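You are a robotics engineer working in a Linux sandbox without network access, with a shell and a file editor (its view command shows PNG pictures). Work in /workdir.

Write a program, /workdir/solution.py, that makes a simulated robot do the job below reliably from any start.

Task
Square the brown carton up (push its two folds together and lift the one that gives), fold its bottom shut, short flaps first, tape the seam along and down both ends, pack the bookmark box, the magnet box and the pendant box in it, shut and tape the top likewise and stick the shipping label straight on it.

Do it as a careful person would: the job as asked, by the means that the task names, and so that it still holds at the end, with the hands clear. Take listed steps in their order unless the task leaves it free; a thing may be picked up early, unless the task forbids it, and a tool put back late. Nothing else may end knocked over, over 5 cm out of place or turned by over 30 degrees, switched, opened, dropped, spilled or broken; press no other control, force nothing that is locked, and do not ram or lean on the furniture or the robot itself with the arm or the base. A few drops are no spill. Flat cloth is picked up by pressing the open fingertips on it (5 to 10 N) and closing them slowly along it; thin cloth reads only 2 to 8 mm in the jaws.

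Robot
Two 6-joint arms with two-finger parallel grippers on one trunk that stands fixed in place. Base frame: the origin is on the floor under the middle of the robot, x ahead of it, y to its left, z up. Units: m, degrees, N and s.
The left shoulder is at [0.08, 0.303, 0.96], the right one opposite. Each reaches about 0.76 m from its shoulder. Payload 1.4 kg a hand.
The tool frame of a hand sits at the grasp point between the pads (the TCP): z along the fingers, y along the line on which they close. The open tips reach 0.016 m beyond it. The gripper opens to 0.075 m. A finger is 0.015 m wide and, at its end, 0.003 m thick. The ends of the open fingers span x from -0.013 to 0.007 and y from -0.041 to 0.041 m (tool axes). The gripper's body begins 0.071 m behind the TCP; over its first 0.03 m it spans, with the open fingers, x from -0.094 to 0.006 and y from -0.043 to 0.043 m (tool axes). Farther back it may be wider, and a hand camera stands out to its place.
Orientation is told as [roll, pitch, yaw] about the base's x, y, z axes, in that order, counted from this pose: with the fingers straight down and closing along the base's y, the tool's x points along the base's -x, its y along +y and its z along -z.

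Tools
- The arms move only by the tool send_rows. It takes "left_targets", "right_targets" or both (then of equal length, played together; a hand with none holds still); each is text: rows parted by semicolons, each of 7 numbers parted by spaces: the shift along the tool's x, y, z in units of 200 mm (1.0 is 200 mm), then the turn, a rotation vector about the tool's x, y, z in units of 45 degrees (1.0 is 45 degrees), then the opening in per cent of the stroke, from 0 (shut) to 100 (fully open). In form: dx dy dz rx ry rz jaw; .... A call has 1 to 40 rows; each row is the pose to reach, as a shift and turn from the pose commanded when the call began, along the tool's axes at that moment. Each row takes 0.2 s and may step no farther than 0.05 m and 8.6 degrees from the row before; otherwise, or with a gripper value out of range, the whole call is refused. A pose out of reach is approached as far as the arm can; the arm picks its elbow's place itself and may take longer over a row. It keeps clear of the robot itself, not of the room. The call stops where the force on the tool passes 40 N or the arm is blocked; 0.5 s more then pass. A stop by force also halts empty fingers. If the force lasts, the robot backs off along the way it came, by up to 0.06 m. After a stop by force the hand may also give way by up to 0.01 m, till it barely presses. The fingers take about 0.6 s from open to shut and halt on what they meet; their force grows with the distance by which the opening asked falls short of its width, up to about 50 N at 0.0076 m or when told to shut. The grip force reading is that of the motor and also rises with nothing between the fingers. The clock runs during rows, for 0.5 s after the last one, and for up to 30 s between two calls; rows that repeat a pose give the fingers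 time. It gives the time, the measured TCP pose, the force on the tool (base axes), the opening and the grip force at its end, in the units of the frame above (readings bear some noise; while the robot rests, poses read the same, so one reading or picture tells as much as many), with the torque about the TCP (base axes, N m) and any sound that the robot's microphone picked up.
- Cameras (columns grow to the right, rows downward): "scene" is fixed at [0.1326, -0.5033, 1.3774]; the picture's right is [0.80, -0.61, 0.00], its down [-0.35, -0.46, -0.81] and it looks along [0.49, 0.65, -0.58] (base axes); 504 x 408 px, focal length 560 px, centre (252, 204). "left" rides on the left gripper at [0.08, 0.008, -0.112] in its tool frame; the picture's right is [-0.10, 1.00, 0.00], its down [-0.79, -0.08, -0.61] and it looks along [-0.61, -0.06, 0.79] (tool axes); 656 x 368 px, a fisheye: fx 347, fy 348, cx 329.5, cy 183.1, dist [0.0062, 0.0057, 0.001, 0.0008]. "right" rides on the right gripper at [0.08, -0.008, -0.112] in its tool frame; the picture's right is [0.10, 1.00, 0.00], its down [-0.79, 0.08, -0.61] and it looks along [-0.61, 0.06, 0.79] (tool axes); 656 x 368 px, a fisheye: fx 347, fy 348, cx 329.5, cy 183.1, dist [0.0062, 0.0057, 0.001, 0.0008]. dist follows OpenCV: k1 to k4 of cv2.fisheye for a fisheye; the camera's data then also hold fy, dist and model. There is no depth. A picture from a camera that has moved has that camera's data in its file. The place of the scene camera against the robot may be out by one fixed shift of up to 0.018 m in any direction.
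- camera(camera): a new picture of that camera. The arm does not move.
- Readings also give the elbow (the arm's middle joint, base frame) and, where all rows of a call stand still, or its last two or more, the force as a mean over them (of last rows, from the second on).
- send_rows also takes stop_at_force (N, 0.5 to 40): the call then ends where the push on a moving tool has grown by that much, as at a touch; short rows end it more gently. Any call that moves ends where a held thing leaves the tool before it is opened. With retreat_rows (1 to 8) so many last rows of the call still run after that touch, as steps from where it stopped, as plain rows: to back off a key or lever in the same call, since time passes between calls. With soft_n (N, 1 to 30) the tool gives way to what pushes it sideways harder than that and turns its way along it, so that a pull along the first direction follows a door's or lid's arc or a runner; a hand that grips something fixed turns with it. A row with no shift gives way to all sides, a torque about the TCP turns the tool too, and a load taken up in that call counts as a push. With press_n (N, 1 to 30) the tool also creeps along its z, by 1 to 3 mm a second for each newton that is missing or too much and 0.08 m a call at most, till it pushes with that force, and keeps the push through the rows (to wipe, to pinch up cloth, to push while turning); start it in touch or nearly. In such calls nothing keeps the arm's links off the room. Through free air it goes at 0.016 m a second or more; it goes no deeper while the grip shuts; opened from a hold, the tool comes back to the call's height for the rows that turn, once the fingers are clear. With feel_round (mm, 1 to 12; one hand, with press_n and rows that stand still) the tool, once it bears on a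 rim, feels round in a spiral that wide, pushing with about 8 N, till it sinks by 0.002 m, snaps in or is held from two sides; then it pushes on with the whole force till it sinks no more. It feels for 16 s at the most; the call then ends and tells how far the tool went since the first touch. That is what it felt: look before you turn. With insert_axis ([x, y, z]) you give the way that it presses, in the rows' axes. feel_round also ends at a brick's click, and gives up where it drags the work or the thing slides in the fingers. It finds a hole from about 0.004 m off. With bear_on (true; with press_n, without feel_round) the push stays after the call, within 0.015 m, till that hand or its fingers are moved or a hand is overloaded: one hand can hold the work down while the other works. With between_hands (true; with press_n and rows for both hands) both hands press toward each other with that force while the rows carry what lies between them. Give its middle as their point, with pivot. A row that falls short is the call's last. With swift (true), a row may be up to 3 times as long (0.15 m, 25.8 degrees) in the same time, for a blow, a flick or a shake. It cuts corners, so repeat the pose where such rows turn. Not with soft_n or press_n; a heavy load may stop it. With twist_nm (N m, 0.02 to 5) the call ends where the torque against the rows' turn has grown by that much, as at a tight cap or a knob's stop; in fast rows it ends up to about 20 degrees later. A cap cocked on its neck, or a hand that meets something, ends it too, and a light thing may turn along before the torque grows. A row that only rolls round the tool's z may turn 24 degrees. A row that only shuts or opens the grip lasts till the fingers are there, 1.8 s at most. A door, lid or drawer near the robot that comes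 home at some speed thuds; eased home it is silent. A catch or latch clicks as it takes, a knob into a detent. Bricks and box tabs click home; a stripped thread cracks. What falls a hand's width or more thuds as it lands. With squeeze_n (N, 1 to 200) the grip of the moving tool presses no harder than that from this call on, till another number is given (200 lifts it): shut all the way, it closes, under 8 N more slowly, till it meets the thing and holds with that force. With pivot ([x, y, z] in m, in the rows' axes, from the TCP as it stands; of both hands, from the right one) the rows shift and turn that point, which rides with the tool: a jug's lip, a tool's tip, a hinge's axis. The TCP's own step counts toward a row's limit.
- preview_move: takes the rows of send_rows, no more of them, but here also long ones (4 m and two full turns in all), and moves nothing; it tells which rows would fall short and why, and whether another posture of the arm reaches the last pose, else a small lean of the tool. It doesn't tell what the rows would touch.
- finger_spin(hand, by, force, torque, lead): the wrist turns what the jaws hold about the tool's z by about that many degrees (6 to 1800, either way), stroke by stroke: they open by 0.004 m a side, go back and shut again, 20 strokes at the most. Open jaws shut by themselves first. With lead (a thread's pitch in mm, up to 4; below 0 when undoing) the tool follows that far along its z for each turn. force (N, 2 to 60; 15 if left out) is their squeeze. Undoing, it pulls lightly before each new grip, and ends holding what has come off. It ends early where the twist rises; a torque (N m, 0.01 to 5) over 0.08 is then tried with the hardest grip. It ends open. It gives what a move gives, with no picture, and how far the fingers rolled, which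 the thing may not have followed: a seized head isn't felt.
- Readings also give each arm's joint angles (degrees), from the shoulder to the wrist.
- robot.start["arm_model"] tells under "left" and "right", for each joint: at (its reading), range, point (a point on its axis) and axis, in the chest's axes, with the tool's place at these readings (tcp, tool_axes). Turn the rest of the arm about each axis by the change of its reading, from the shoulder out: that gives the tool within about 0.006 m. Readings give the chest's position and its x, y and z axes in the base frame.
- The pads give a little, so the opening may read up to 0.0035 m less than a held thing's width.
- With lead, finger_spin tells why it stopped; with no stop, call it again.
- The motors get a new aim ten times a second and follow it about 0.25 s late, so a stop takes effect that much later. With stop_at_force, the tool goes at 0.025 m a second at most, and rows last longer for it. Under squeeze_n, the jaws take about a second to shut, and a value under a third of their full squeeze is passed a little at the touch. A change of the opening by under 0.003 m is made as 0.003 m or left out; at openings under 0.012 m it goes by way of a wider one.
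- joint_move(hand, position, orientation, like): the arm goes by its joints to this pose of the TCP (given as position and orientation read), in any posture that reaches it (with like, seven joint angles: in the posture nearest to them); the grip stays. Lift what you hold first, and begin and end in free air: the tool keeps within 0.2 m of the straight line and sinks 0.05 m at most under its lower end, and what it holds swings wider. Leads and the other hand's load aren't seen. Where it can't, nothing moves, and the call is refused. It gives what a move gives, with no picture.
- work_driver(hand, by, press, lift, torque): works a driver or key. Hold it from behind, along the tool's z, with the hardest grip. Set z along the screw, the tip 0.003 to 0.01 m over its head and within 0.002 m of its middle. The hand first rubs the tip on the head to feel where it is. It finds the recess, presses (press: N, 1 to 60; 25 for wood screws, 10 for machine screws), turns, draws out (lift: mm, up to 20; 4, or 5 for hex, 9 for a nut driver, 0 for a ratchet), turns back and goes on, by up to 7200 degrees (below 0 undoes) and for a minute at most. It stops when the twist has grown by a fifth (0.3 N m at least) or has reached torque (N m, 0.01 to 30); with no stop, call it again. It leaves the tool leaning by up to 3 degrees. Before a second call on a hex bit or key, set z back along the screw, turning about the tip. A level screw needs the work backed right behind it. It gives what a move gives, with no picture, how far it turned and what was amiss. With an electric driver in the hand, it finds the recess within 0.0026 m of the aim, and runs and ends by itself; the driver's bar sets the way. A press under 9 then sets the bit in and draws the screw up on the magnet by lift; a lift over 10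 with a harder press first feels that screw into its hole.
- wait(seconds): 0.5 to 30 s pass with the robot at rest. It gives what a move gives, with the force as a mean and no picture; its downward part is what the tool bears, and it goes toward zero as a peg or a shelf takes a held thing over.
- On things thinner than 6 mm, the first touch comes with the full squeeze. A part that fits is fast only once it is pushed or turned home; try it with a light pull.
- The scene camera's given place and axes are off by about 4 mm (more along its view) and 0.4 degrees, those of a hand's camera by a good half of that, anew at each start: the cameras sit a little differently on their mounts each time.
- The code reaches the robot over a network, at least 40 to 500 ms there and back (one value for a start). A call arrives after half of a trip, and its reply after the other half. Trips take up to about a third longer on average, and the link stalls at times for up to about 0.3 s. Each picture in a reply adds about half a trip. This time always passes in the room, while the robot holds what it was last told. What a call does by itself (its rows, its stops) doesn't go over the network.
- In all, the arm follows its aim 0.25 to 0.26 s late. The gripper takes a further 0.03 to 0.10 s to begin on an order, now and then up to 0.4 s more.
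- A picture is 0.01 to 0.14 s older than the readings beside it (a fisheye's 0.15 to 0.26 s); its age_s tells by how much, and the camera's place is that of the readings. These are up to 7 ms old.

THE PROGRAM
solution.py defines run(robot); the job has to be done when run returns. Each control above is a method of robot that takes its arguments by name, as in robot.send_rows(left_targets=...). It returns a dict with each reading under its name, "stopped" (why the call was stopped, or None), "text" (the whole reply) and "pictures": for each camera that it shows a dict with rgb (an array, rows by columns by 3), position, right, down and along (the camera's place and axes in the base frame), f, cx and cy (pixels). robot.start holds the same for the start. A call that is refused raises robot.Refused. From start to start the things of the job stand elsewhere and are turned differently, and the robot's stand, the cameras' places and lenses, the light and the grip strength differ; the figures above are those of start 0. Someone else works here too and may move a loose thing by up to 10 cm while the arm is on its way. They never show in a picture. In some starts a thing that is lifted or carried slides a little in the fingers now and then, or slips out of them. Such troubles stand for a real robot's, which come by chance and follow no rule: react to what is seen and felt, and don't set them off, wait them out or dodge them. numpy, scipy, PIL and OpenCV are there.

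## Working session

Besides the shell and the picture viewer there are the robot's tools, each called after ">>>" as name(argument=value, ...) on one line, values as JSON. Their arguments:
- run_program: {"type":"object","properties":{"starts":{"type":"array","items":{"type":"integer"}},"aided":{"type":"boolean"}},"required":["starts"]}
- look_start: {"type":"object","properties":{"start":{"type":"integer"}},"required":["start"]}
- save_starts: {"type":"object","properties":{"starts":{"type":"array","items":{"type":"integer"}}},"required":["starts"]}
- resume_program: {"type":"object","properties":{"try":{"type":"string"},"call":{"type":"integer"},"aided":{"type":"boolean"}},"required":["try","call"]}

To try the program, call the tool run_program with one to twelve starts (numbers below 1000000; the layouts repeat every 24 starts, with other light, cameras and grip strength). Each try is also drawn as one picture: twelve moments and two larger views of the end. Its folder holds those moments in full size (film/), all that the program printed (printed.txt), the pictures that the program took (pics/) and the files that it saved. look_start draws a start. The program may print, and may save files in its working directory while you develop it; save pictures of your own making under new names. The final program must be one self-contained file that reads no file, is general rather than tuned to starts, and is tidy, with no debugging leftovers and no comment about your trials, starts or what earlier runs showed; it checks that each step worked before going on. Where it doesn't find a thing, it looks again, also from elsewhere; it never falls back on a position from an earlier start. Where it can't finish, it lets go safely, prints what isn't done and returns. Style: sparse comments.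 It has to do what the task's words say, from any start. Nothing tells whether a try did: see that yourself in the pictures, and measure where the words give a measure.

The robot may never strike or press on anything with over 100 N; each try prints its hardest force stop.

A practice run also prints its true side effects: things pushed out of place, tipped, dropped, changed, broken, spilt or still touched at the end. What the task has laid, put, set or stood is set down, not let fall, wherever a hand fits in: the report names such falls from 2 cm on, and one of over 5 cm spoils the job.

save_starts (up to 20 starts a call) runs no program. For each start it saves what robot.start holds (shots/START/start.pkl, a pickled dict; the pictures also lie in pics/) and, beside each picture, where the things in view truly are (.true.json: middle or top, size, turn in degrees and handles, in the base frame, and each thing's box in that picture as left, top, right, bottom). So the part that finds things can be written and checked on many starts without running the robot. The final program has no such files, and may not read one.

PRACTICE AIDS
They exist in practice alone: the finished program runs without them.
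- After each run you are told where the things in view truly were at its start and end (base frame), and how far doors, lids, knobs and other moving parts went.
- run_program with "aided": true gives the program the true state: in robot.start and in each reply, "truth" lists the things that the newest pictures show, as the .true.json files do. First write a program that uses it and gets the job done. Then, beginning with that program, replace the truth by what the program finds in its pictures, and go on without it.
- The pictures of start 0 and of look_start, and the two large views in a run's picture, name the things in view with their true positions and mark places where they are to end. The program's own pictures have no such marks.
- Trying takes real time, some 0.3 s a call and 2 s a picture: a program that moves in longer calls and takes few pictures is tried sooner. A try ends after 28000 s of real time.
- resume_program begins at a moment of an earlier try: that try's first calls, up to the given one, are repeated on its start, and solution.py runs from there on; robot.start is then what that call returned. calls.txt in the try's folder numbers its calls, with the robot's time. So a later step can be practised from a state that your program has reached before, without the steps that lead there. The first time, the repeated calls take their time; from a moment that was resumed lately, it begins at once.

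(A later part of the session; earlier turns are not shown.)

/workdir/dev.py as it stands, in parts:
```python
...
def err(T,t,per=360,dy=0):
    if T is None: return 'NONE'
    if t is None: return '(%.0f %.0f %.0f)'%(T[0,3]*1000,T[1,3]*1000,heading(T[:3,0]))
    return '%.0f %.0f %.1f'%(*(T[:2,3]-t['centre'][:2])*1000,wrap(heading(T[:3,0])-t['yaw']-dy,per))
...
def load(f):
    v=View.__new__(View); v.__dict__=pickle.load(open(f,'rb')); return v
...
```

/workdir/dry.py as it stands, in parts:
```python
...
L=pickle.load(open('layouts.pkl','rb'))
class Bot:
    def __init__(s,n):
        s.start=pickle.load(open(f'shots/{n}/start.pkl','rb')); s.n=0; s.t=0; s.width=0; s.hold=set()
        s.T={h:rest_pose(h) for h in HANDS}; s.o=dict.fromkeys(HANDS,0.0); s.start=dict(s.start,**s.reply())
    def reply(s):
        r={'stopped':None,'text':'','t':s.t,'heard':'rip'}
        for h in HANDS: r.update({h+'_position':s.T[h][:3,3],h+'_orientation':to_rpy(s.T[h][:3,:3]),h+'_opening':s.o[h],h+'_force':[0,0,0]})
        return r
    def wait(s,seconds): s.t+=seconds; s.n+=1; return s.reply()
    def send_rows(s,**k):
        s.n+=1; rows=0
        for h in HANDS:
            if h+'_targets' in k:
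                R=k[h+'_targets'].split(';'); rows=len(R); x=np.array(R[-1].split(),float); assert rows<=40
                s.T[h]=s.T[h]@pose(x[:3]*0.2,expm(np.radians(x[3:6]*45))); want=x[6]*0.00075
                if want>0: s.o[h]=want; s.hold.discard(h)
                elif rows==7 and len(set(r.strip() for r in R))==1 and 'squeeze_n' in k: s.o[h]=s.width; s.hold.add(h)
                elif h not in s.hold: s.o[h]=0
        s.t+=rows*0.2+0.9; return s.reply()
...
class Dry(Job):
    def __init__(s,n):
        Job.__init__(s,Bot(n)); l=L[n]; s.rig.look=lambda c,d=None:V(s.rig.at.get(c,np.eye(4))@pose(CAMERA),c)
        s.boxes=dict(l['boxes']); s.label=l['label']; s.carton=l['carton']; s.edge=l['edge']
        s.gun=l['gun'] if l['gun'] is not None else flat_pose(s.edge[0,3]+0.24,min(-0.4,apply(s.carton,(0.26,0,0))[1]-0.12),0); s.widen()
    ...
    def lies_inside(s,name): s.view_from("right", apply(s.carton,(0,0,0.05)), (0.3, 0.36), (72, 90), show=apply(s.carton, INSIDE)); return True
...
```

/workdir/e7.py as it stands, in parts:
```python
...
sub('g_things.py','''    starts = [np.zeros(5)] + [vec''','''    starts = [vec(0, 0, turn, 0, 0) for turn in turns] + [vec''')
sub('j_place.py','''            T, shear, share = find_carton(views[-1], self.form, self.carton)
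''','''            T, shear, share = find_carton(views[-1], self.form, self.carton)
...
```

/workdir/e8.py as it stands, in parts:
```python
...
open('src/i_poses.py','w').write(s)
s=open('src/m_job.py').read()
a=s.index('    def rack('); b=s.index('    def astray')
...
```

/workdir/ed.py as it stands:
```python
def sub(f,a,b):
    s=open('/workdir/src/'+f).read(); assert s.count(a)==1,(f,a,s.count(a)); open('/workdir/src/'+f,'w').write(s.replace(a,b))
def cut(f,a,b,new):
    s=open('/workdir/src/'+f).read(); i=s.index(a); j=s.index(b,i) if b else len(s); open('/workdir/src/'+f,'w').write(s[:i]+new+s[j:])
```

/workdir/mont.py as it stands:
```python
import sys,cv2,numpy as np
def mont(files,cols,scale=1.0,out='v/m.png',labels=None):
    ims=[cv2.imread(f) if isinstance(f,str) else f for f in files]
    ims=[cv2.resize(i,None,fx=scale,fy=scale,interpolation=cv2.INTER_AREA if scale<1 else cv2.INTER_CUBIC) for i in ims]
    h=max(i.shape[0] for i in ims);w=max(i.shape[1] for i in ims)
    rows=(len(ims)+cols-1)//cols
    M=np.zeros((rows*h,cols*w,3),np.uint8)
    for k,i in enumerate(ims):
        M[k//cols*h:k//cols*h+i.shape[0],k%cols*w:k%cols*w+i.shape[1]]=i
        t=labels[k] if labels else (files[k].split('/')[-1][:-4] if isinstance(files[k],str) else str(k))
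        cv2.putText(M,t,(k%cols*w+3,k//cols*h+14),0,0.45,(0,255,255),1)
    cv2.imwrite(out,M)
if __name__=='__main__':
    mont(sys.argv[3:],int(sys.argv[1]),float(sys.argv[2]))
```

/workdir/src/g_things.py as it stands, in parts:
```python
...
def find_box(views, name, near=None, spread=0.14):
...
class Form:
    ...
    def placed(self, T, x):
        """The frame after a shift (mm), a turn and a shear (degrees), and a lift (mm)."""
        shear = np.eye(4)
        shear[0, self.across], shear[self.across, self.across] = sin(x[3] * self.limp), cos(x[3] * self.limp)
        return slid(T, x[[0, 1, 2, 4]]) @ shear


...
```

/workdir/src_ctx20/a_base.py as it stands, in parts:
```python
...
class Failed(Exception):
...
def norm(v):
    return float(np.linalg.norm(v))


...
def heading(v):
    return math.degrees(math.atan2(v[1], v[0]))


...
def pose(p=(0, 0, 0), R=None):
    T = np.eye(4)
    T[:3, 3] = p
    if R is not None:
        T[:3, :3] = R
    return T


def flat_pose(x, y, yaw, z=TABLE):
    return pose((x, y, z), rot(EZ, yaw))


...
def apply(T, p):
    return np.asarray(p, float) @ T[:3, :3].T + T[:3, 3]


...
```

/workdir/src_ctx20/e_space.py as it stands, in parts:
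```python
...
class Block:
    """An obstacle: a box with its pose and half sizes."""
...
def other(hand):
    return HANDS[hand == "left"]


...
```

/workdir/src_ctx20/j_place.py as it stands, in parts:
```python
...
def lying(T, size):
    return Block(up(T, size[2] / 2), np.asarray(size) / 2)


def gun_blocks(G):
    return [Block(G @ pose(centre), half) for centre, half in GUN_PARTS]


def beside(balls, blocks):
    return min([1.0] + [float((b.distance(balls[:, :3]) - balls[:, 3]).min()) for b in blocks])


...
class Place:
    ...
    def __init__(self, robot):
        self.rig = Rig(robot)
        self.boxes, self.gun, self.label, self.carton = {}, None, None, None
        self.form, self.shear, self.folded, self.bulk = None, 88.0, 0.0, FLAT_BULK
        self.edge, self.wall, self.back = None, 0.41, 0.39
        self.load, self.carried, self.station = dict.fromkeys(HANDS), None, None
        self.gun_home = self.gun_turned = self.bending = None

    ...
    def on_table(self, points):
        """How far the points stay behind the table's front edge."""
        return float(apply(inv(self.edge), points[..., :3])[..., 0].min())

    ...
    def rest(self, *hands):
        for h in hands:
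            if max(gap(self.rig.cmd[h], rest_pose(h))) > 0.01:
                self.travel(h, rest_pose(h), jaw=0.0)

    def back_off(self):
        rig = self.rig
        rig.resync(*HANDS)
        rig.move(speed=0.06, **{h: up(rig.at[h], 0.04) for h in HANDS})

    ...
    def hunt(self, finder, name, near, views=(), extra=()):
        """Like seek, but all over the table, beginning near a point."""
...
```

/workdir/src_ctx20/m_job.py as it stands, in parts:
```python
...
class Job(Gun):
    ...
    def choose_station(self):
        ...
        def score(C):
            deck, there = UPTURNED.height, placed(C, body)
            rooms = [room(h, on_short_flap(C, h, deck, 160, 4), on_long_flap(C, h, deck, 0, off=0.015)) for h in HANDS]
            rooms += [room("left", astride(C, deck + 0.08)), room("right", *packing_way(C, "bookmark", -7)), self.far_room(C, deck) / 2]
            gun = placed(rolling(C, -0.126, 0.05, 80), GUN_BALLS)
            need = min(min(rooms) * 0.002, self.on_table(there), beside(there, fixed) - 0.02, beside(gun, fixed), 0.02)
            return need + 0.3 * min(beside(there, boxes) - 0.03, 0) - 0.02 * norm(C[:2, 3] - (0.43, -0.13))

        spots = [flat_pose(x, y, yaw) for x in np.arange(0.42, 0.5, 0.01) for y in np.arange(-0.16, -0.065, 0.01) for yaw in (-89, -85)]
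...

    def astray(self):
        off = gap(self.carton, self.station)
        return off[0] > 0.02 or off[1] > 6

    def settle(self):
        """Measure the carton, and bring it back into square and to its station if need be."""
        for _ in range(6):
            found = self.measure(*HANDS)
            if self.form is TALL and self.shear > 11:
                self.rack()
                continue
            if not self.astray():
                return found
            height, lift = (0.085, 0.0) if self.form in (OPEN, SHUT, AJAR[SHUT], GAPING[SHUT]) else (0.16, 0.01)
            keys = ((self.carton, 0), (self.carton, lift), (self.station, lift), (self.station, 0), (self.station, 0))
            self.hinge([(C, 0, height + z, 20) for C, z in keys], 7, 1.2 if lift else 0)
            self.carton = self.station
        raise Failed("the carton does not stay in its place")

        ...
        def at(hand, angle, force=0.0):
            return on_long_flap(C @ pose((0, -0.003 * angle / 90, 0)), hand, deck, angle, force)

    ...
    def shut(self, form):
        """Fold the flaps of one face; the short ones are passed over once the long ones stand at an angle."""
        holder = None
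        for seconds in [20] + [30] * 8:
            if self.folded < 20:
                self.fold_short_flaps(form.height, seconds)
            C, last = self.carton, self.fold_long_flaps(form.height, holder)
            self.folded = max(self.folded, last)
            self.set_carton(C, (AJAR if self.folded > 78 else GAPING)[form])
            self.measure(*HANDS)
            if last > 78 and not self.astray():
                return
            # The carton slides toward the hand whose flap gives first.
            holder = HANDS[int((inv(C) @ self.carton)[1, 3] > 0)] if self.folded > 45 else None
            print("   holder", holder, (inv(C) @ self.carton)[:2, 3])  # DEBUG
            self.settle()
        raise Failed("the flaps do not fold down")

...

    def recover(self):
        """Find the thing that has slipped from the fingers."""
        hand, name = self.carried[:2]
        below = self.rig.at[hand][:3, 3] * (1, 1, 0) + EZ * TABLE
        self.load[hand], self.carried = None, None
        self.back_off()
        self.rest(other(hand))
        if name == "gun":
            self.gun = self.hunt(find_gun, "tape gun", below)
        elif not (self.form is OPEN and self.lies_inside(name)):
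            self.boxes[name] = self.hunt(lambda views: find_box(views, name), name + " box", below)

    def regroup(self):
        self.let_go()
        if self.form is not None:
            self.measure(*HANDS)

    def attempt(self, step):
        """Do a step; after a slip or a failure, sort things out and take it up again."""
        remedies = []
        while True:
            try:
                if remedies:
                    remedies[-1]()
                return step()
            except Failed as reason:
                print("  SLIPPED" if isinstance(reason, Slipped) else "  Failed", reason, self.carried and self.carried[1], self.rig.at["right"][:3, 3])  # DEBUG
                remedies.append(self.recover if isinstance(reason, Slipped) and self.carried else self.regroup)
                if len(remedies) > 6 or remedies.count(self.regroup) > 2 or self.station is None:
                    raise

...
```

View /workdir/v/m.png

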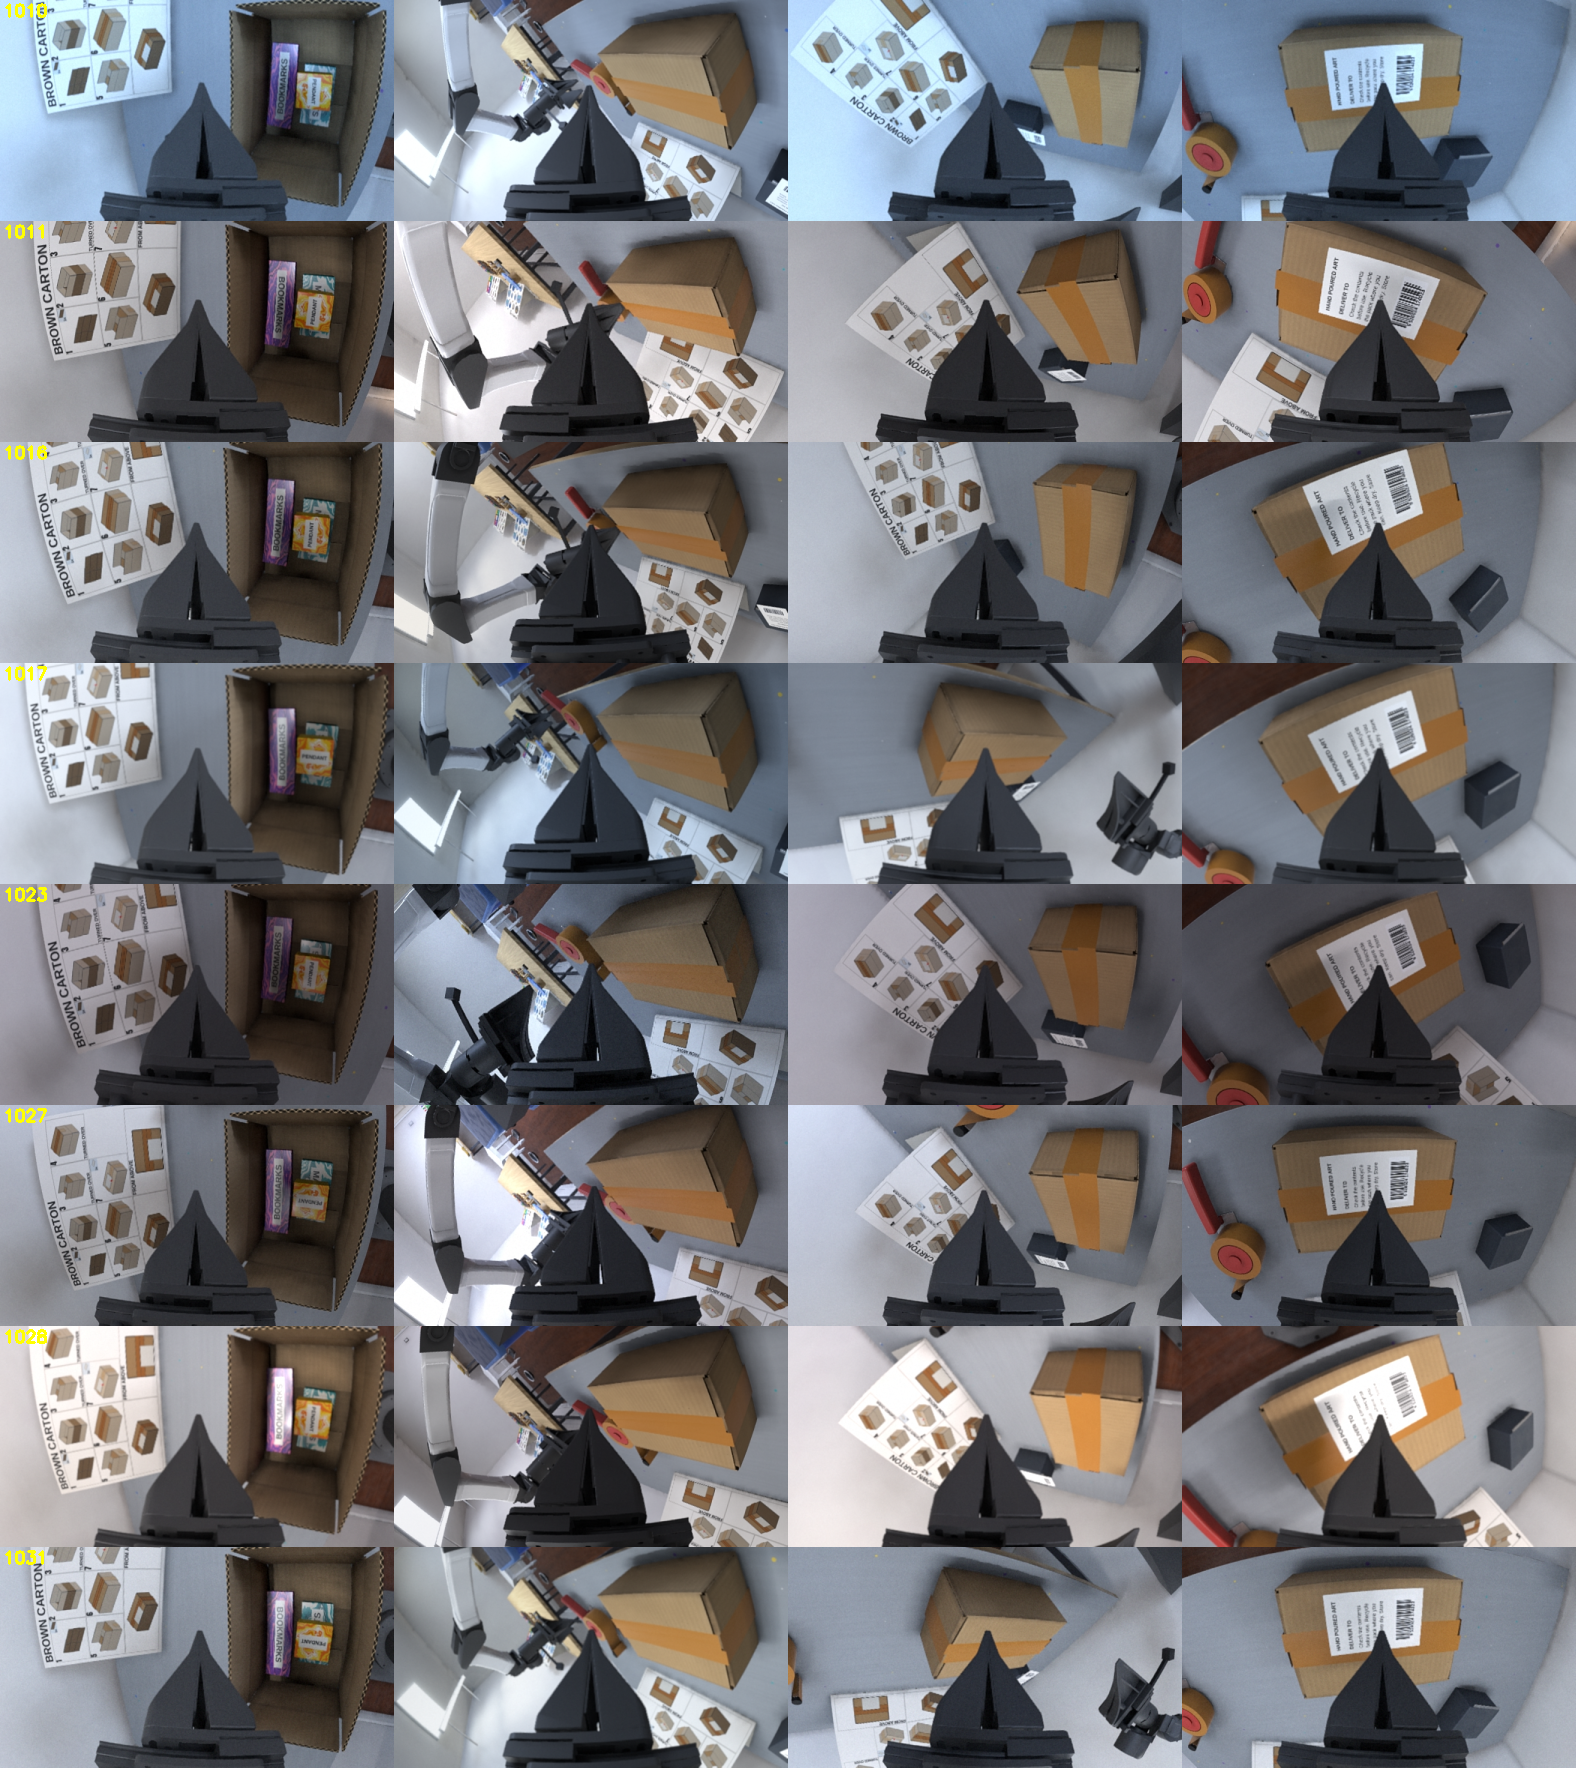

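```bash
cd /workdir && python3 - <<'E'
from ed import *
sub('m_job.py','''    def astray(self):
        off = gap(self.carton, self.station)
''','''    def astray(self, place):
        off = gap(self.carton, place)
''')
sub('m_job.py','''            if not self.astray():
                return found''','''            if not self.astray(self.station):
                return found''')
cut('m_job.py','''            if last > 78 and not self.astray():''','''        raise Failed("the flaps do not fold down")''','''            done = last > 78 and not self.astray(C)
            # The carton slides toward the hand whose flap gives first.
            holder = HANDS[int((inv(C) @ self.carton)[1, 3] > 0)] if self.folded > 45 else None
            if not done: print("   holder", holder, (inv(C) @ self.carton)[:2, 3])  # DEBUG
            if self.astray(self.station):
                self.settle()
            if done:
                return
''')
cut('m_job.py','''    def recover(self):''','''    def regroup(self):''','''    def recover(self):
        """Find the thing that has slipped from the fingers."""
        if self.carried:
            hand, name = self.carried[:2]
            self.lost = hand, name, self.rig.at[hand][:3, 3] * (1, 1, 0) + EZ * TABLE
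            self.load[hand], self.carried = None, None
        hand, name, below = self.lost
        self.back_off()
        self.rest(other(hand))
        if name == "gun":
            self.gun = self.hunt(find_gun, "tape gun", below)
        elif not (self.form is OPEN and self.lies_inside(name)):
            self.boxes[name] = self.hunt(lambda views: find_box(views, name), name + " box", below)
        self.lost = None

''')
sub('m_job.py','''        remedies = []
        while True:
            try:
                if remedies:
                    remedies[-1]()
                return step()
''','''        remedy, slips = None, []
        while True:
            try:
                if remedy:
                    remedy()
                return step()
''')
sub('m_job.py','''                remedies.append(self.recover if isinstance(reason, Slipped) and self.carried else self.regroup)
                if len(remedies) > 6 or remedies.count(self.regroup) > 2 or self.station is None:
''','''                slips.append(isinstance(reason, Slipped) and self.carried is not None)
                remedy = self.recover if slips[-1] or self.lost else self.regroup
                if len(slips) > 6 or slips.count(False) > 2 or self.station is None:
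''')
sub('j_place.py','''        self.gun_home = self.gun_turned = self.bending = None''','''        self.gun_home = self.gun_turned = self.bending = self.lost = None''')
sub('m_job.py','''            return need + 0.3 * min(beside(there, boxes) - 0.03, 0) - 0.02 * norm(C[:2, 3] - (0.43, -0.13))
''','''            return (need + 0.3 * min(beside(there, boxes) - 0.03, 0) + 0.03 * min(self.on_table(there), 0.06)
                    - 0.02 * norm(C[:2, 3] - (0.43, -0.13)))
''')
E
grep -n "astray" src/*.py dev.py dry.py | cut -c1-120; cat t94.py | head -50; python3 - <<'E'
import pickle,sys
sys.path.insert(0,'/workdir')
from dev import *
L=pickle.load(open('layouts.pkl','rb'))
for n in (22,21,20):
  l=L[n]
  print(n,{k:err(v,None) for k,v in l.items() if k!='boxes' and v is not None},{k:err(v,None) for k,v in l['boxes'].items()})
E
ls shots/22/pics
```

```text
src/m_job.py:247:    def astray(self, place):
src/m_job.py:258:            if not self.astray(self.station):
src/m_job.py:336:            done = last > 78 and not self.astray(C)
src/m_job.py:340:            if self.astray(self.station):
from dry import *
with contextlib.redirect_stdout(io.StringIO()): j=Dry(22)
fixed=j.blocks("carton","gun",*BOXES)
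body = np.array([(x, y, 0.02, 0.001) for x in np.linspace(-HALF_L, HALF_L, 7) for y in np.linspace(-HALF_W, HALF_W, 5)])
def prim(C):
    o={}
    sl=lambda h,P:j.slack(h,P,fixed)
    for h in HANDS:
        o['sf'+h[0]]=sl(h,[on_short_flap(C,h,d,a,off=off) for d in (0.179,0.106) for a,off in((0,0.025),(90,0),(160,0))])
        o['lf'+h[0]]=sl(h,[on_long_flap(C,h,d,a,off=off) for d in (0.179,0.106) for a,off in((0,0.015),(90,0))]+[over_long_flap(C,h,0.179)])
        o['end'+h[0]]=min(max(sl(h,[on_end(C,h,a,z,p,off=0.025)]) for p in (4,20,36)) for a,z in ((0,0.076),(0,0.19),(-0.05,0.115),(0.025,0.124)))
    o['astr']=sl('left',[astride(C,z) for z in (0.106,0.26)])
    o['pack']=room('right',*packing_way(C,'bookmark',-7),*packing_way(C,'magnet',-7))*0.002
    o['tape']=sl('right',[taping(C,a,d+z,l) for d in (0.179,0.106) for a,z,l in ((END+0.04,-0.04,0),(END,0.012,0),(0,0.012,0),(-0.09,0.012,70),(-0.14,-0.05,70),(-0.05,0.105,14))])
    o['gun']=min(beside(placed(rolling(C,a,0.05,l),GUN_BALLS),fixed) for a,l in ((-0.126,80),(END+0.04,0)))
    return o
res=[]
for x in np.arange(0.38,0.55,0.02):
  for y in np.arange(-0.32,-0.1,0.02):
    for yaw in (-89,-97,-105,-113,-121,-129,-135):
        C=flat_pose(x,y,yaw); t=j.on_table(placed(C,body)); b=beside(placed(C,body),fixed)
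        if t<-0.03 or b<0.015 or t>0.035: continue
        o=prim(C); res.append((min(o.values()),x,y,yaw,t,b,o))
res.sort(key=lambda r:-min(r[0],r[4]+0.02))
for r in res[:14]: print('%.0f x%.2f y%.2f %d edge %.0f free %.0f'%(r[0]*1000,*r[1:4],r[4]*1000,r[5]*1000),' '.join(f'{k}{v*1000:.0f}' for k,v in r[6].items()))
print(' '.join(f'{k}{v*1000:.0f}' for k,v in prim(flat_pose(0.43,-0.13,-89)).items()))
22 {'carton': '(375 -382 -135)', 'label': '(633 -336 -45)', 'gun': '(119 -707 -43)', 'edge': '(200 -317 -44)'} {'bookmark': '(544 -112 131)', 'magnet': '(453 -155 74)', 'pendant': '(489 -544 -113)'}
21 {'carton': '(408 -71 -117)', 'label': '(534 174 12)', 'gun': '(452 -528 7)', 'edge': '(216 -138 0)'} {'bookmark': '(429 165 -74)', 'magnet': '(310 154 -19)', 'pendant': '(591 -165 159)'}
20 {'carton': '(482 -3 -90)', 'label': '(635 210 0)', 'gun': '(526 -413 0)', 'edge': '(308 -78 0)'} {'bookmark': '(432 315 77)', 'magnet': '(400 180 -6)', 'pendant': '(544 267 -76)'}
000_left.json
000_left.png
000_left.true.json
000_right.json
000_right.png
000_right.true.json
000_scene.json
000_scene.png
000_scene.true.json
```

```bash
cd /workdir && sed -n 1,168p src/i_poses.py; sed -n 200,230p src/i_poses.py; sed -n 1,12p src/b_arm.py
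```

```text
# ---------------------------------------------------------------- hand poses
# A carton frame lies on the table; its x runs along the seam to the robot's right, its y away from the robot.

TIP = vec(-0.003, 0, 0.016)
FOLD_TILT = {"left": 30, "right": 24}
FOLD_CORNER = {"left": 0.0028, "right": 0.0023}
FLOOR = 0.011


def up(T, height):
    return shifted(T, EZ * height)


def tip_at(point, R, spot=TIP):
    return pose(point - R @ spot, R)


def inward(C, hand):
    return -MIRROR[hand] * C[:3, 0]


def end_axes(C, hand, tilt, pitch, skew=0.0):
    """Shut fingers at the hand's end of the carton, tilted away from it and pitched toward the robot."""
    upright = aim(inward(C, hand) * sin(tilt) - EZ * cos(tilt), -C[:3, 1])
    return rot(EZ, -MIRROR[hand] * skew) @ rot(C[:3, 0], pitch) @ upright


def at_fold(C, hand, along, height, extra_tilt=0.0):
    R = end_axes(C, hand, FOLD_TILT[hand] + extra_tilt, 20, 12)
    corner = (0.007, 0.003 * np.sign(R[:, 1] @ inward(C, hand)), 0.016)
    return tip_at(apply(C, (along, 0, height + FOLD_CORNER[hand])), R, corner)


def fold_at(angle):
    """Where the right fold stands, along and over the flat carton, with the end walls at this angle."""
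    return 0.11 + 0.15 * cos(angle), 0.15 * (sin(angle) - sin(2))


def before_fold(C, hand, height, angle=2):
    along, raised = (FOLD_A - 0.011, 0) if hand == "left" else vec(0.016, 0) + fold_at(angle)
    return at_fold(C, hand, along, raised + height)


def on_flat(hand, along, across, pitch):
    """The shut fingers on top of the flat carton, in its frame."""
    return tip_at((along, across, np.interp(along, (FOLD_A, 0.04), (0.0068, 0.0122)) + 0.002), end_axes(np.eye(4), hand, 35, pitch))


def leaving_fold(C):
    return [at_fold(C, "left", along, height, 5) for along, height in ((-0.135, 0.04), (-0.17, 0.1), (-0.26, 0.16))]


def on_ridge(C, angle, force):
    """The right fingers on the raised fold while the end walls stand at this angle."""
    point = apply(C, (0.1145 + 0.15 * cos(angle), 0, 0.007 + 0.15 * sin(angle)))
    slant = max(0, 115 - angle)
    push = -(EZ * cos(slant) + C[:3, 0] * sin(slant)) * force
    return pushing("right", tip_at(point, end_axes(C, "right", -40, 28), (-0.003, 0, 0.003)), (push, point))


def on_end(C, hand, across, height, pitch, force=0.0, off=0.0, weight=0.0):
    """A corner of the fingertips on an end wall; two of them make a hinge. The flaps are too slippery for that."""
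    R, n = end_axes(C, hand, 40, pitch, 8), inward(C, hand)
    point = apply(C, (0, across, height)) - n * (HALF_L + off)
    T = tip_at(point, R, (0.007, 0.003 * np.sign(R[:, 1] @ n), 0.016))
    return pushing(hand, T, (n * force + EZ * weight / 2, point))


def racking(E, hand, shear, force=0.0, off=0.0):
    """A fingertip beside the middle of an end wall of the standing tube, whose long walls run askew by this angle."""
    s = MIRROR[hand]
    T = on_end(E @ pose(s * 0.11 * vec(cos(shear) - 1, sin(shear), 0)), hand, s * 0.035, 0.115, 22, off=off)
    point = apply(T, TIP)
    return pushing(hand, T, (unit((E[:3, 3] - point) * (1, 1, 0)) * force, point))


FINGER_RIDGES = np.vstack([chain((x, s * 0.003, 0.016), (back, s * 0.0143, -0.025), 21) - TIP
                           for x, back in ((0.006, 0.008), (-0.012, -0.05)) for s in (-1, 1)])


def on_flap(hand, hinge, inside, angle, radius, R, force=0.0, off=0.0):
    """The fingers against the outside of a flap that has turned inward by this angle."""
    outside, outward = EZ * sin(angle) - inside * cos(angle), inside * sin(angle) + EZ * cos(angle)
    ridges = FINGER_RIDGES @ R.T
    deepest = (ridges[ridges @ outward < 0.075 - radius] @ outside).min()
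    point = hinge + outward * radius + outside * (0.0035 + off)
    return pushing(hand, tip_at(point - outside * deepest, R), (-outside * force, point))


def on_short_flap(C, hand, deck, angle, force=0.0, off=0.0):
    """Past level the fingers move toward the crease, so that the camera stays above the long flaps."""
    n, radius = inward(C, hand), np.interp(angle, (105, 135, 160), (0.057, 0.044, 0.036))
    R = end_axes(C, hand, np.interp(angle, (0, 60, 110, 140), (30, 25, 14, 3)), 20)
    return on_flap(hand, apply(C, (0, -0.012, deck - 0.0065)) - n * 0.11, n, angle, radius, R, force, off)


def on_long_flap(C, hand, deck, angle, force=0.0, off=0.0):
    """The left hand pushes the near flap, the right hand hooks the far one."""
    s = MIRROR[hand]
    R = end_axes(C, hand, 36, np.interp(angle, (0, 70), (33, 20)))
    hinge = apply(C, (s * np.interp(angle, (30, 80), (0, 0.012)), s * 0.075, deck - 0.0022))
    return on_flap(hand, hinge, -s * C[:3, 1], angle, 0.057, R, force, off)


def over_long_flap(C, hand, deck):
    """Above the upright flap; the right hand pitches on, which spares reach."""
    T = up(on_long_flap(C, hand, deck, 0, off=0.015), 0.037)
    return tip_at(apply(T, TIP), rot(C[:3, 0], 6 * (hand == "right")) @ T[:3, :3])


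def astride(C, height, force=0.0, along=-0.07):
    """The open left fingers on both long flaps."""
    point = apply(C, (along, 0, height))
    return pushing("left", tip_at(point, aim(C[:3, 0] - EZ, -C[:3, 0]), (0.007, 0, 0.016)), (-EZ * force, point))


def steadying(C, height, style, force=0.0):
    """The shut left fingers on the top, out of the gun's way."""
    along, across, bearing, slope, roll = style
    ahead, point = C[:3, 0] * cos(bearing) - C[:3, 1] * sin(bearing), apply(C, (along, across, height))
    R = aim(ahead * cos(slope) - EZ * sin(slope), -ahead) @ rot(EZ, roll)
    return pushing("left", tip_at(point, R), (-EZ * force, point))


# The gun's frame lies on the table under it. It is turned with one grasp and worked with the other.
GUN_WEIGHT, GUN_MASS, ROLLER = 4.7, vec(0.025, -0.005, 0.026), vec(0.1415, -0.0505, 0.029)
TURNING = pose((-0.058, -0.018, 0.024), aim(EX * sin(25) - EZ * cos(25), -EX))
WORKING = pose((-0.046, -0.018, 0.024), aim(-EZ, EX))
GUN_GRASPS = [TURNING, WORKING] + [pose(TURNING[:3, 3], aim(EX * sin(a) - EZ * cos(a), side * EX))
                                   for side, a in ((-1, 0), (-1, 40), (1, 20), (1, -15))]
GUN_BALLS = np.vstack([chain((-0.145, -0.018, 0.029, 0.017), (-0.02, -0.018, 0.029, 0.017), 6),
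                       [(0.037 + 0.03 * cos(a), 0.0075 + 0.03 * sin(a), 0.029, 0.029) for a in range(0, 360, 45)],
                       [(0.095, -0.035, 0.029, 0.029), (*ROLLER, 0.024)]])


def bearing_gun(G, grasp, *loads):
    return pushing("right", G @ grasp, (EZ * GUN_WEIGHT, apply(G, GUN_MASS)), *loads)


def upended(G, angle):
    """The gun raised about its nose."""
    return turned(G, apply(G, (0.15, 0, 0)) * (1, 1, 0) + EZ * TABLE, np.cross(EZ, G[:3, 0]), angle)


def by_handle(G, angle, side, tilt):
    """The hand on its handle's end meanwhile, tilted toward the nose."""
    return pose(apply(upended(G, angle), (-0.12, -0.018, 0.033)), aim(G[:3, 0] * sin(tilt) - EZ * cos(tilt), side * G[:3, 0]))


def rolling(C, along, height, lean):
    """The gun with its roller's axle at this place over the seam, its handle leaning to the left."""
    u = C[:3, 0]
    x, y = u * sin(lean) - EZ * cos(lean), u * cos(lean) + EZ * sin(lean)
    return tip_at(apply(C, (along, 0, height)), np.column_stack([x, y, np.cross(x, y)]), ROLLER)


def taping(C, along, height, lean, force=0.0, bearing=90.0):
    """The right hand's pose for it; bearing tells from where the roller presses: 0 right, 90 above, 180 left."""
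    G = rolling(C, along, height, lean)
    return bearing_gun(G, WORKING, (-(C[:3, 0] * cos(bearing) + EZ * sin(bearing)) * force, apply(G, ROLLER)))


def box_balls(name):
    size = BOXES[name][1]
    r = size[2] / 2
    xs, ys = [np.linspace(-1, 1, math.ceil(s / r / 2) + 1) * (s / 2 - 0.7 * r) for s in size[:2]]
    return np.array([(x, y, r, r) for x in xs for y in ys])

LABEL_PLACE, LABEL_JAW = vec(0, -0.029, SHUT.height), 0.036


def label_axes(side, twist, pitch, roll=0.0):
    """The hand with its camera on either side; it twists within the pads' plane, so that the label only bends across."""
    return aim(EX * cos(pitch) - EZ * sin(pitch), side * EY) @ rot(EY, twist) @ rot(EZ, roll)


def peeling(label, side, twist, pitch, roll):
    """The left hand's poses: before the label's free end, on it, and on the way out and up."""
    keys = ((0.047, 0.012), (0.03, 0), (0, 0), (0.032, 0.005), (0.06, 0.052), (0.06, 0.124))
    return [label @ tip_at((0.015 - LABEL_HALF[0] - out, 0, FEEDER_TOP + height),
                           label_axes(side, twist, pitch, roll * (0.3 + out / 0.08)), (0, 0, 0.016)) for out, height in keys]


def laying(C, side, twist):
    """Its poses as it lays the label on the near flap, and as it leaves."""
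    keys = ((-0.045, 0.11), (-0.043, 0.067), (-0.05, 0.042), (-0.057, 0.015), (-0.09, 0.022), (-0.14, 0.07))
    return [C @ pose(LABEL_PLACE + (along, 0, height), label_axes(side, twist, 20)) for along, height in keys]
# ---------------------------------------------------------------- arm kinematics

MIRROR = {"left": -1.0, "right": 1.0}
LOW = vec(-148, -88, 2, -88, 2, -118)
HIGH = vec(173, 118, 175, 88, 178, 118)
SHOULDER_Z = 0.96
UPPER, FORE, WRIST = 0.264, math.hypot(0.245, 0.06), 0.074
FORE_BEND = math.atan2(0.245, 0.06)
WRIST_TO_TCP = vec(0.044, 0, 0.1663)
STIFFNESS = vec(300, 300, 300, 13.6, 13.6, 12)
```

```bash
cd /workdir && python3 mont.py 2 1.0 shots/22/pics/000_scene.png shots/22/pics/000_right.png shots/22/pics/000_left.png; python3 -c "
import pickle
s=pickle.load(open('shots/22/start.pkl','rb'))
for k in ('chest position','chest axes','left_position','right_position'): print(k,s.get(k))
print([k for k in s])
"; time python3 t94.py | cut -c1-200; ls runs | grep "start22\|start46\|start70"
```

```text
chest position [-0.0001, -0.0001, 0.9599]
chest axes [[1.0, 0.0002, 0.0], [-0.0002, 1.0, 0.0], [0.0, 0.0, 1.0]]
left_position [0.2739, -0.0028, 0.9556]
right_position [0.1581, -0.5386, 1.0099]
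['stopped', 'text', 't', 'left_position', 'left_orientation', 'left_force', 'left_torque', 'left_opening', 'left_gripper_force', 'left_joint angles', 'left_elbow', 'right_position', 'right_orientation', 'right_force', 'right_torque', 'right_opening', 'right_gripper_force', 'right_joint angles', 'right_elbow', 'chest position', 'chest axes', 'pictures', 'arm_model']
-41 x0.46 y-0.20 -89 edge -30 free 47 sfl-40 lfl36 endl52 sfr34 lfr51 endr55 astr-41 pack55 tape36 gun80
-46 x0.48 y-0.18 -89 edge -29 free 47 sfl-39 lfl34 endl52 sfr36 lfr48 endr54 astr-46 pack46 tape33 gun58
-52 x0.50 y-0.16 -89 edge -29 free 47 sfl-39 lfl30 endl51 sfr38 lfr22 endr51 astr-52 pack35 tape28 gun39
-55 x0.46 y-0.22 -89 edge -16 free 33 sfl-55 lfl9 endl51 sfr28 lfr50 endr54 astr-52 pack58 tape38 gun84
-55 x0.40 y-0.26 -97 edge -26 free 98 sfl-54 lfl6 endl51 sfr34 lfr57 endr51 astr-55 pack63 tape24 gun169
-56 x0.48 y-0.20 -89 edge -15 free 33 sfl-52 lfl9 endl51 sfr30 lfr47 endr53 astr-56 pack49 tape35 gun61
-57 x0.42 y-0.24 -97 edge -26 free 83 sfl-49 lfl13 endl51 sfr41 lfr56 endr58 astr-57 pack60 tape25 gun149
-58 x0.44 y-0.24 -89 edge -16 free 46 sfl-58 lfl6 endl51 sfr24 lfr52 endr54 astr-49 pack64 tape34 gun109
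-60 x0.44 y-0.22 -97 edge -25 free 63 sfl-46 lfl16 endl50 sfr46 lfr55 endr58 astr-60 pack57 tape28 gun125
-60 x0.52 y-0.14 -89 edge -28 free 47 sfl-40 lfl23 endl50 sfr38 lfr-31 endr42 astr-60 pack19 tape22 gun19
-60 x0.38 y-0.28 -97 edge -27 free 114 sfl-60 lfl-8 endl51 sfr28 lfr58 endr45 astr-55 pack65 tape24 gun149
-61 x0.50 y-0.18 -89 edge -15 free 33 sfl-52 lfl5 endl50 sfr32 lfr20 endr51 astr-61 pack39 tape31 gun39
-63 x0.42 y-0.26 -89 edge -17 free 68 sfl-63 lfl-4 endl51 sfr19 lfr54 endr54 astr-48 pack67 tape18 gun136
-64 x0.46 y-0.20 -97 edge -25 free 52 sfl-44 lfl15 endl50 sfr51 lfr53 endr57 astr-64 pack52 tape31 gun103
sfl47 lfl44 endl57 sfr56 lfr54 endr58 astr51 pack51 tape27 gun106
real	0m17.488s
user	0m17.433s
sys	0m0.052s
```

View /workdir/v/m.png

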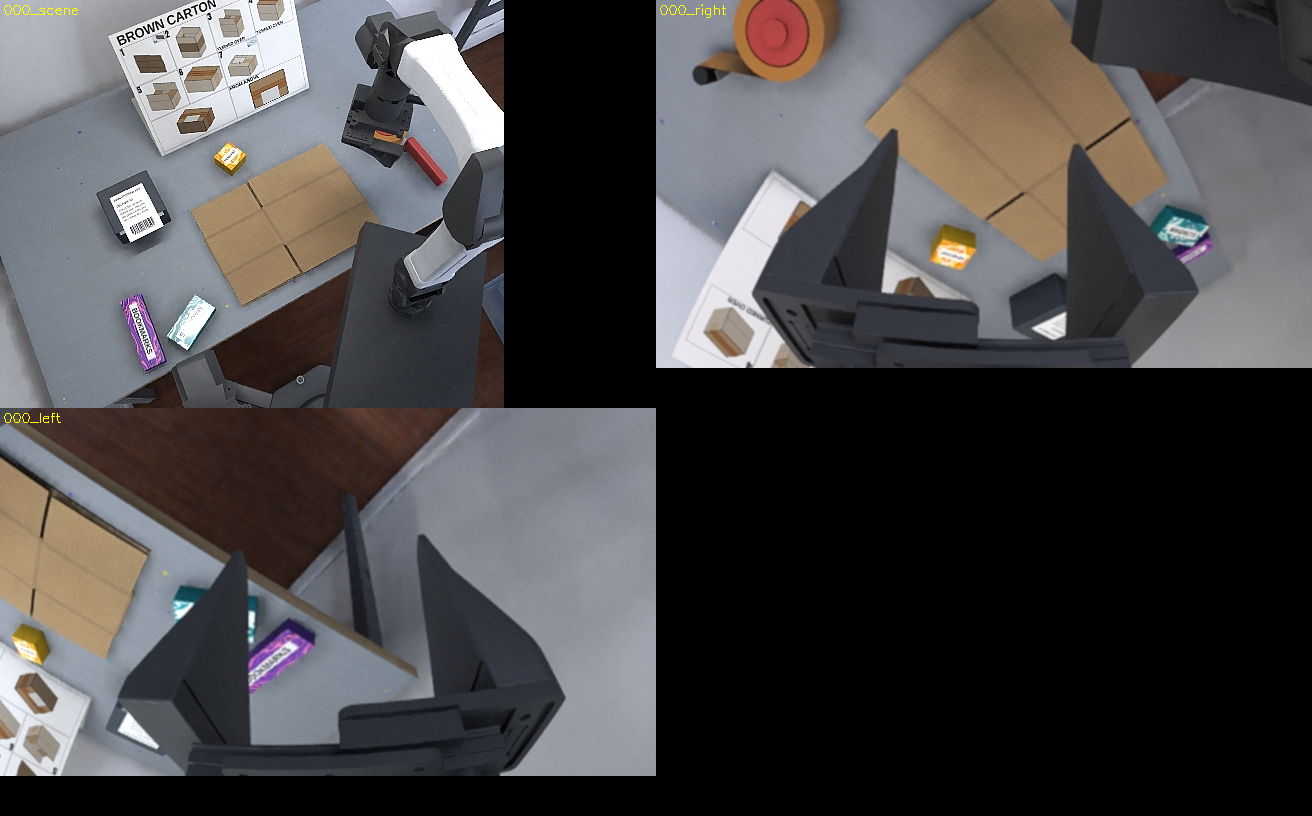

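```bash
cd /workdir && sed -n 60,80p dry.py; python3 - <<'E'
import pickle,sys
sys.path.insert(0,'/workdir')
from dev import *
L=pickle.load(open('layouts.pkl','rb'))
f=lambda T,e:'%4d %4d %4d'%((T[0,3]-e)*1000,T[1,3]*1000,heading(T[:3,0])) if T is not None else '   -    -    -'
for n in range(24):
  l=L[n]; e=l['edge'][0,3]
  print('%2d %3d|'%(n,e*1000),'|'.join(f(T,e) for T in (l['carton'],l['label'],l['gun'],*l['boxes'].values())))
E
```

```text
    odd=[];step=''
    for l in buf.getvalue().splitlines():
        if l.startswith('STEP'): step=l[5:14]
        elif 'slid' in l: res+=' slid %.0f %.0f'%(lambda g:(g[0]*1000,g[1]))(eval(l.split('slid')[1].split(')')[0]+')'))
        elif 'label (' in l: res+=' '+l.split('label')[1].split('|')[0]
        elif 'OUT OF' in l or 'NOVIEW' in l or 'trouble' in l: odd.append(step+':'+l)
    return f'{n:2d} cpu {time.time()-t:.0f} sim {j.rig.robot.t:.0f} calls {j.rig.robot.n} {res}'+(f'\n     {len(odd)} odd: {odd[0]} .. {odd[-1]}' if odd else '')
if __name__=='__main__':
  with Pool(2) as p:
    for s in p.imap(one,[int(a) for a in sys.argv[1:]] or range(24)): print(s,flush=True)
 0 307|  141  169  -68| 330  317    2|   -    -    -| 198  342   -5| 148  446  106| 369  143  -54
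 1 226|  132  -75  -83| 313  128  -20| 226 -431  -11| 171  344   74| 176  149 -177| 352  -71   59
 2 263|  123  -99  -88| 385  108  -11|   -    -    -| 250  237  109| 108  143   20| 256   79  164
 3 263|  132  -34  -89| 299   77   35|   -    -    -| 190  222   93|  84  168   49| 313 -185   68
 4 316|  188  -85 -114| 332  190   14| 280 -393   14| 174  227    0|  69  135 -134| 230  106   29
 5 272|  242   28 -123| 370  242    3|   -    -    -| 192  306  -47|  62  264  115| 398  118  124
 6 356|  106   -2  -78| 371  212   23| 223 -464    4| 211  233  -91|  90  265   39| 319  -68   87
 7 308|  154  -38  -65| 284  274    3|   -    -    -| 188  217  -86| 106  173  -87| 315   85  -85
 8 258|  117 -109  -71| 382   85   26| 254 -510   -7| 256  172 -111|  90  135   18| 326 -110 -163
 9 368|  165 -167  -93| 316  110    0| 214 -516    2| 159  163   90|  61   71  -69| 345 -157  -85
10 264|  230 -102  -81| 275  227  -23|   -    -    -| 110  253  161| 115   98   -7| 408  -86 -177
11 273|  161  -55  -90| 311  160    0| 209 -466    2| 177  175  -93|  70  240    9| 339 -103   92
12 265|  169   -5  -90| 319  210    0| 213 -407   -3| 107  164   -6|  61  285   40| 186  324 -140
13 265|  152 -168  -98| 329  138   -3| 260 -480    3| 203   26    7| 131  139   37| 408  -15 -102
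14 249|  145  -93  -96| 308   91  -23| 212 -475   10| 139  255 -167| 121   95  -91| 318 -226   36
15 221|  147  -98  -69| 303  185    5| 244 -423   -4| 200  183  -93|  58  183  173| 325    6   54
16 312|  192  -59 -111| 344  132  -13|   -    -    -| 212  204   79|  95  182   73| 383 -126 -119
17 260|  233 -137 -126| 350   96   -7|   -    -    -| 260  255  140|  94  126   80| 200  125   95
18 276|  169  -99  -74| 314  194   -3| 216 -482   20| 166  173  104|  42  195  -89| 327   66  -29
19 277|  157   -5  -90| 307  210    0| 194 -435    9| 220  222   97|  47  236  -41| 328  106   83
20 308|  174   -2  -90| 326  210    0| 218 -412    0| 123  315   77|  91  180   -6| 235  267  -76
21 216|  192  -71 -117| 317  174   12| 235 -528    6| 212  165  -74|  93  154  -19| 374 -165  159
22 199|  175 -382 -135| 433 -336  -45| -80 -707  -43| 344 -112  131| 253 -155   74| 289 -544 -113
23 323|  147 -139  -85| 357  124  -23|   -    -    -| 184  138  102|  75  131  -82| 316  -86  145
```

```bash
cd /workdir && python3 - <<'E'
s=open('dry.py').read()
s=s.replace("class Bot:",'''def synth(n):
    r=np.random.default_rng(n); ok=[k for k in range(24) if k!=22]; e=L[r.choice(ok)]['edge'][0,3]
    def one(get,turn):
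        while True:
            l=L[r.choice(ok)]; T=get(l)
            if T is not None: return flat_pose(T[0,3]-l['edge'][0,3]+e+r.normal(0,0.01),T[1,3]+r.normal(0,0.015),heading(T[:3,0])+r.normal(0,turn))
    def pts(b): return placed(b.T,np.array([(x,y,0,0) for x in np.linspace(-1,1,15) for y in np.linspace(-1,1,15)])*(*b.half,0))
    tall=lambda b:Block(b.T,(*b.half[:2],1))
    while True:
        l=dict(carton=one(lambda l:l['carton'],5),label=one(lambda l:l['label'],4),gun=one(lambda l:l['gun'],4),boxes={k:one(lambda l:l['boxes'][k],200) for k in BOXES})
        G=[[Block(l['carton']@pose(FLAT_BULK[0]),FLAT_BULK[1])],[lying(l['label']@pose((0.015,0,0)),(0.14,0.1,0.07))],gun_blocks(l['gun'])]+[[lying(T,BOXES[k][1])] for k,T in l['boxes'].items()]
        if all(beside(pts(a),map(tall,B))>0.015 for A in G for B in G if A is not B for a in A) and all(pts(a)[:,0].min()>e-0.03*(A is G[0]) for A in G for a in A) and max(T[0,3] for T in [l['label'],*l['boxes'].values()])<0.73: break
    l['edge']=flat_pose(e,apply(l['carton'],(0.075,0,0))[1],0); return l
class Bot:''')
s=s.replace("open(f'shots/{n}/start.pkl'","open(f'shots/{n%24}/start.pkl'").replace("l=L[n]; s.rig.look","l=L[n] if n<24 else synth(n); s.rig.look")
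open('dry.py','w').write(s)
E
nohup python3 dry.py $(seq 100 159) > dry.txt 2>&1 &
sleep 120; cat /workdir/dry.txt | cut -c1-200
```

```text
100 cpu 33 sim 873 calls 349 ok D (451 -170 -89) slid 25 9  (-1, 0, 30, 0) 0.047794988257395574 [0. 0. 0.]
101 cpu 31 sim 853 calls 349 ok D (476 -153 -70)  (-1, 0, 30, 8) 0.022634024003177843 [0. 0. 0.]
102 cpu 31 sim 842 calls 338 ok D (432 -111 -86)  (-1, 0, 30, 0) 0.025754507332809602 [0. 0. 0.]
103 cpu 28 sim 827 calls 338 ok D (432 -151 -73)  (-1, 0, 30, 0) 0.046515826367862875 [0. 0. 0.]
104 cpu 36 sim 863 calls 344 ok D (447 -148 -86)  (-1, 0, 30, 0) 0.037156754675563404 [0. 0. 0.]
105 cpu 31 sim 832 calls 336 ok D (477 -110 -84)  (-1, 0, 30, 0) 0.02991262809888442 [0. 0. 0.]
```

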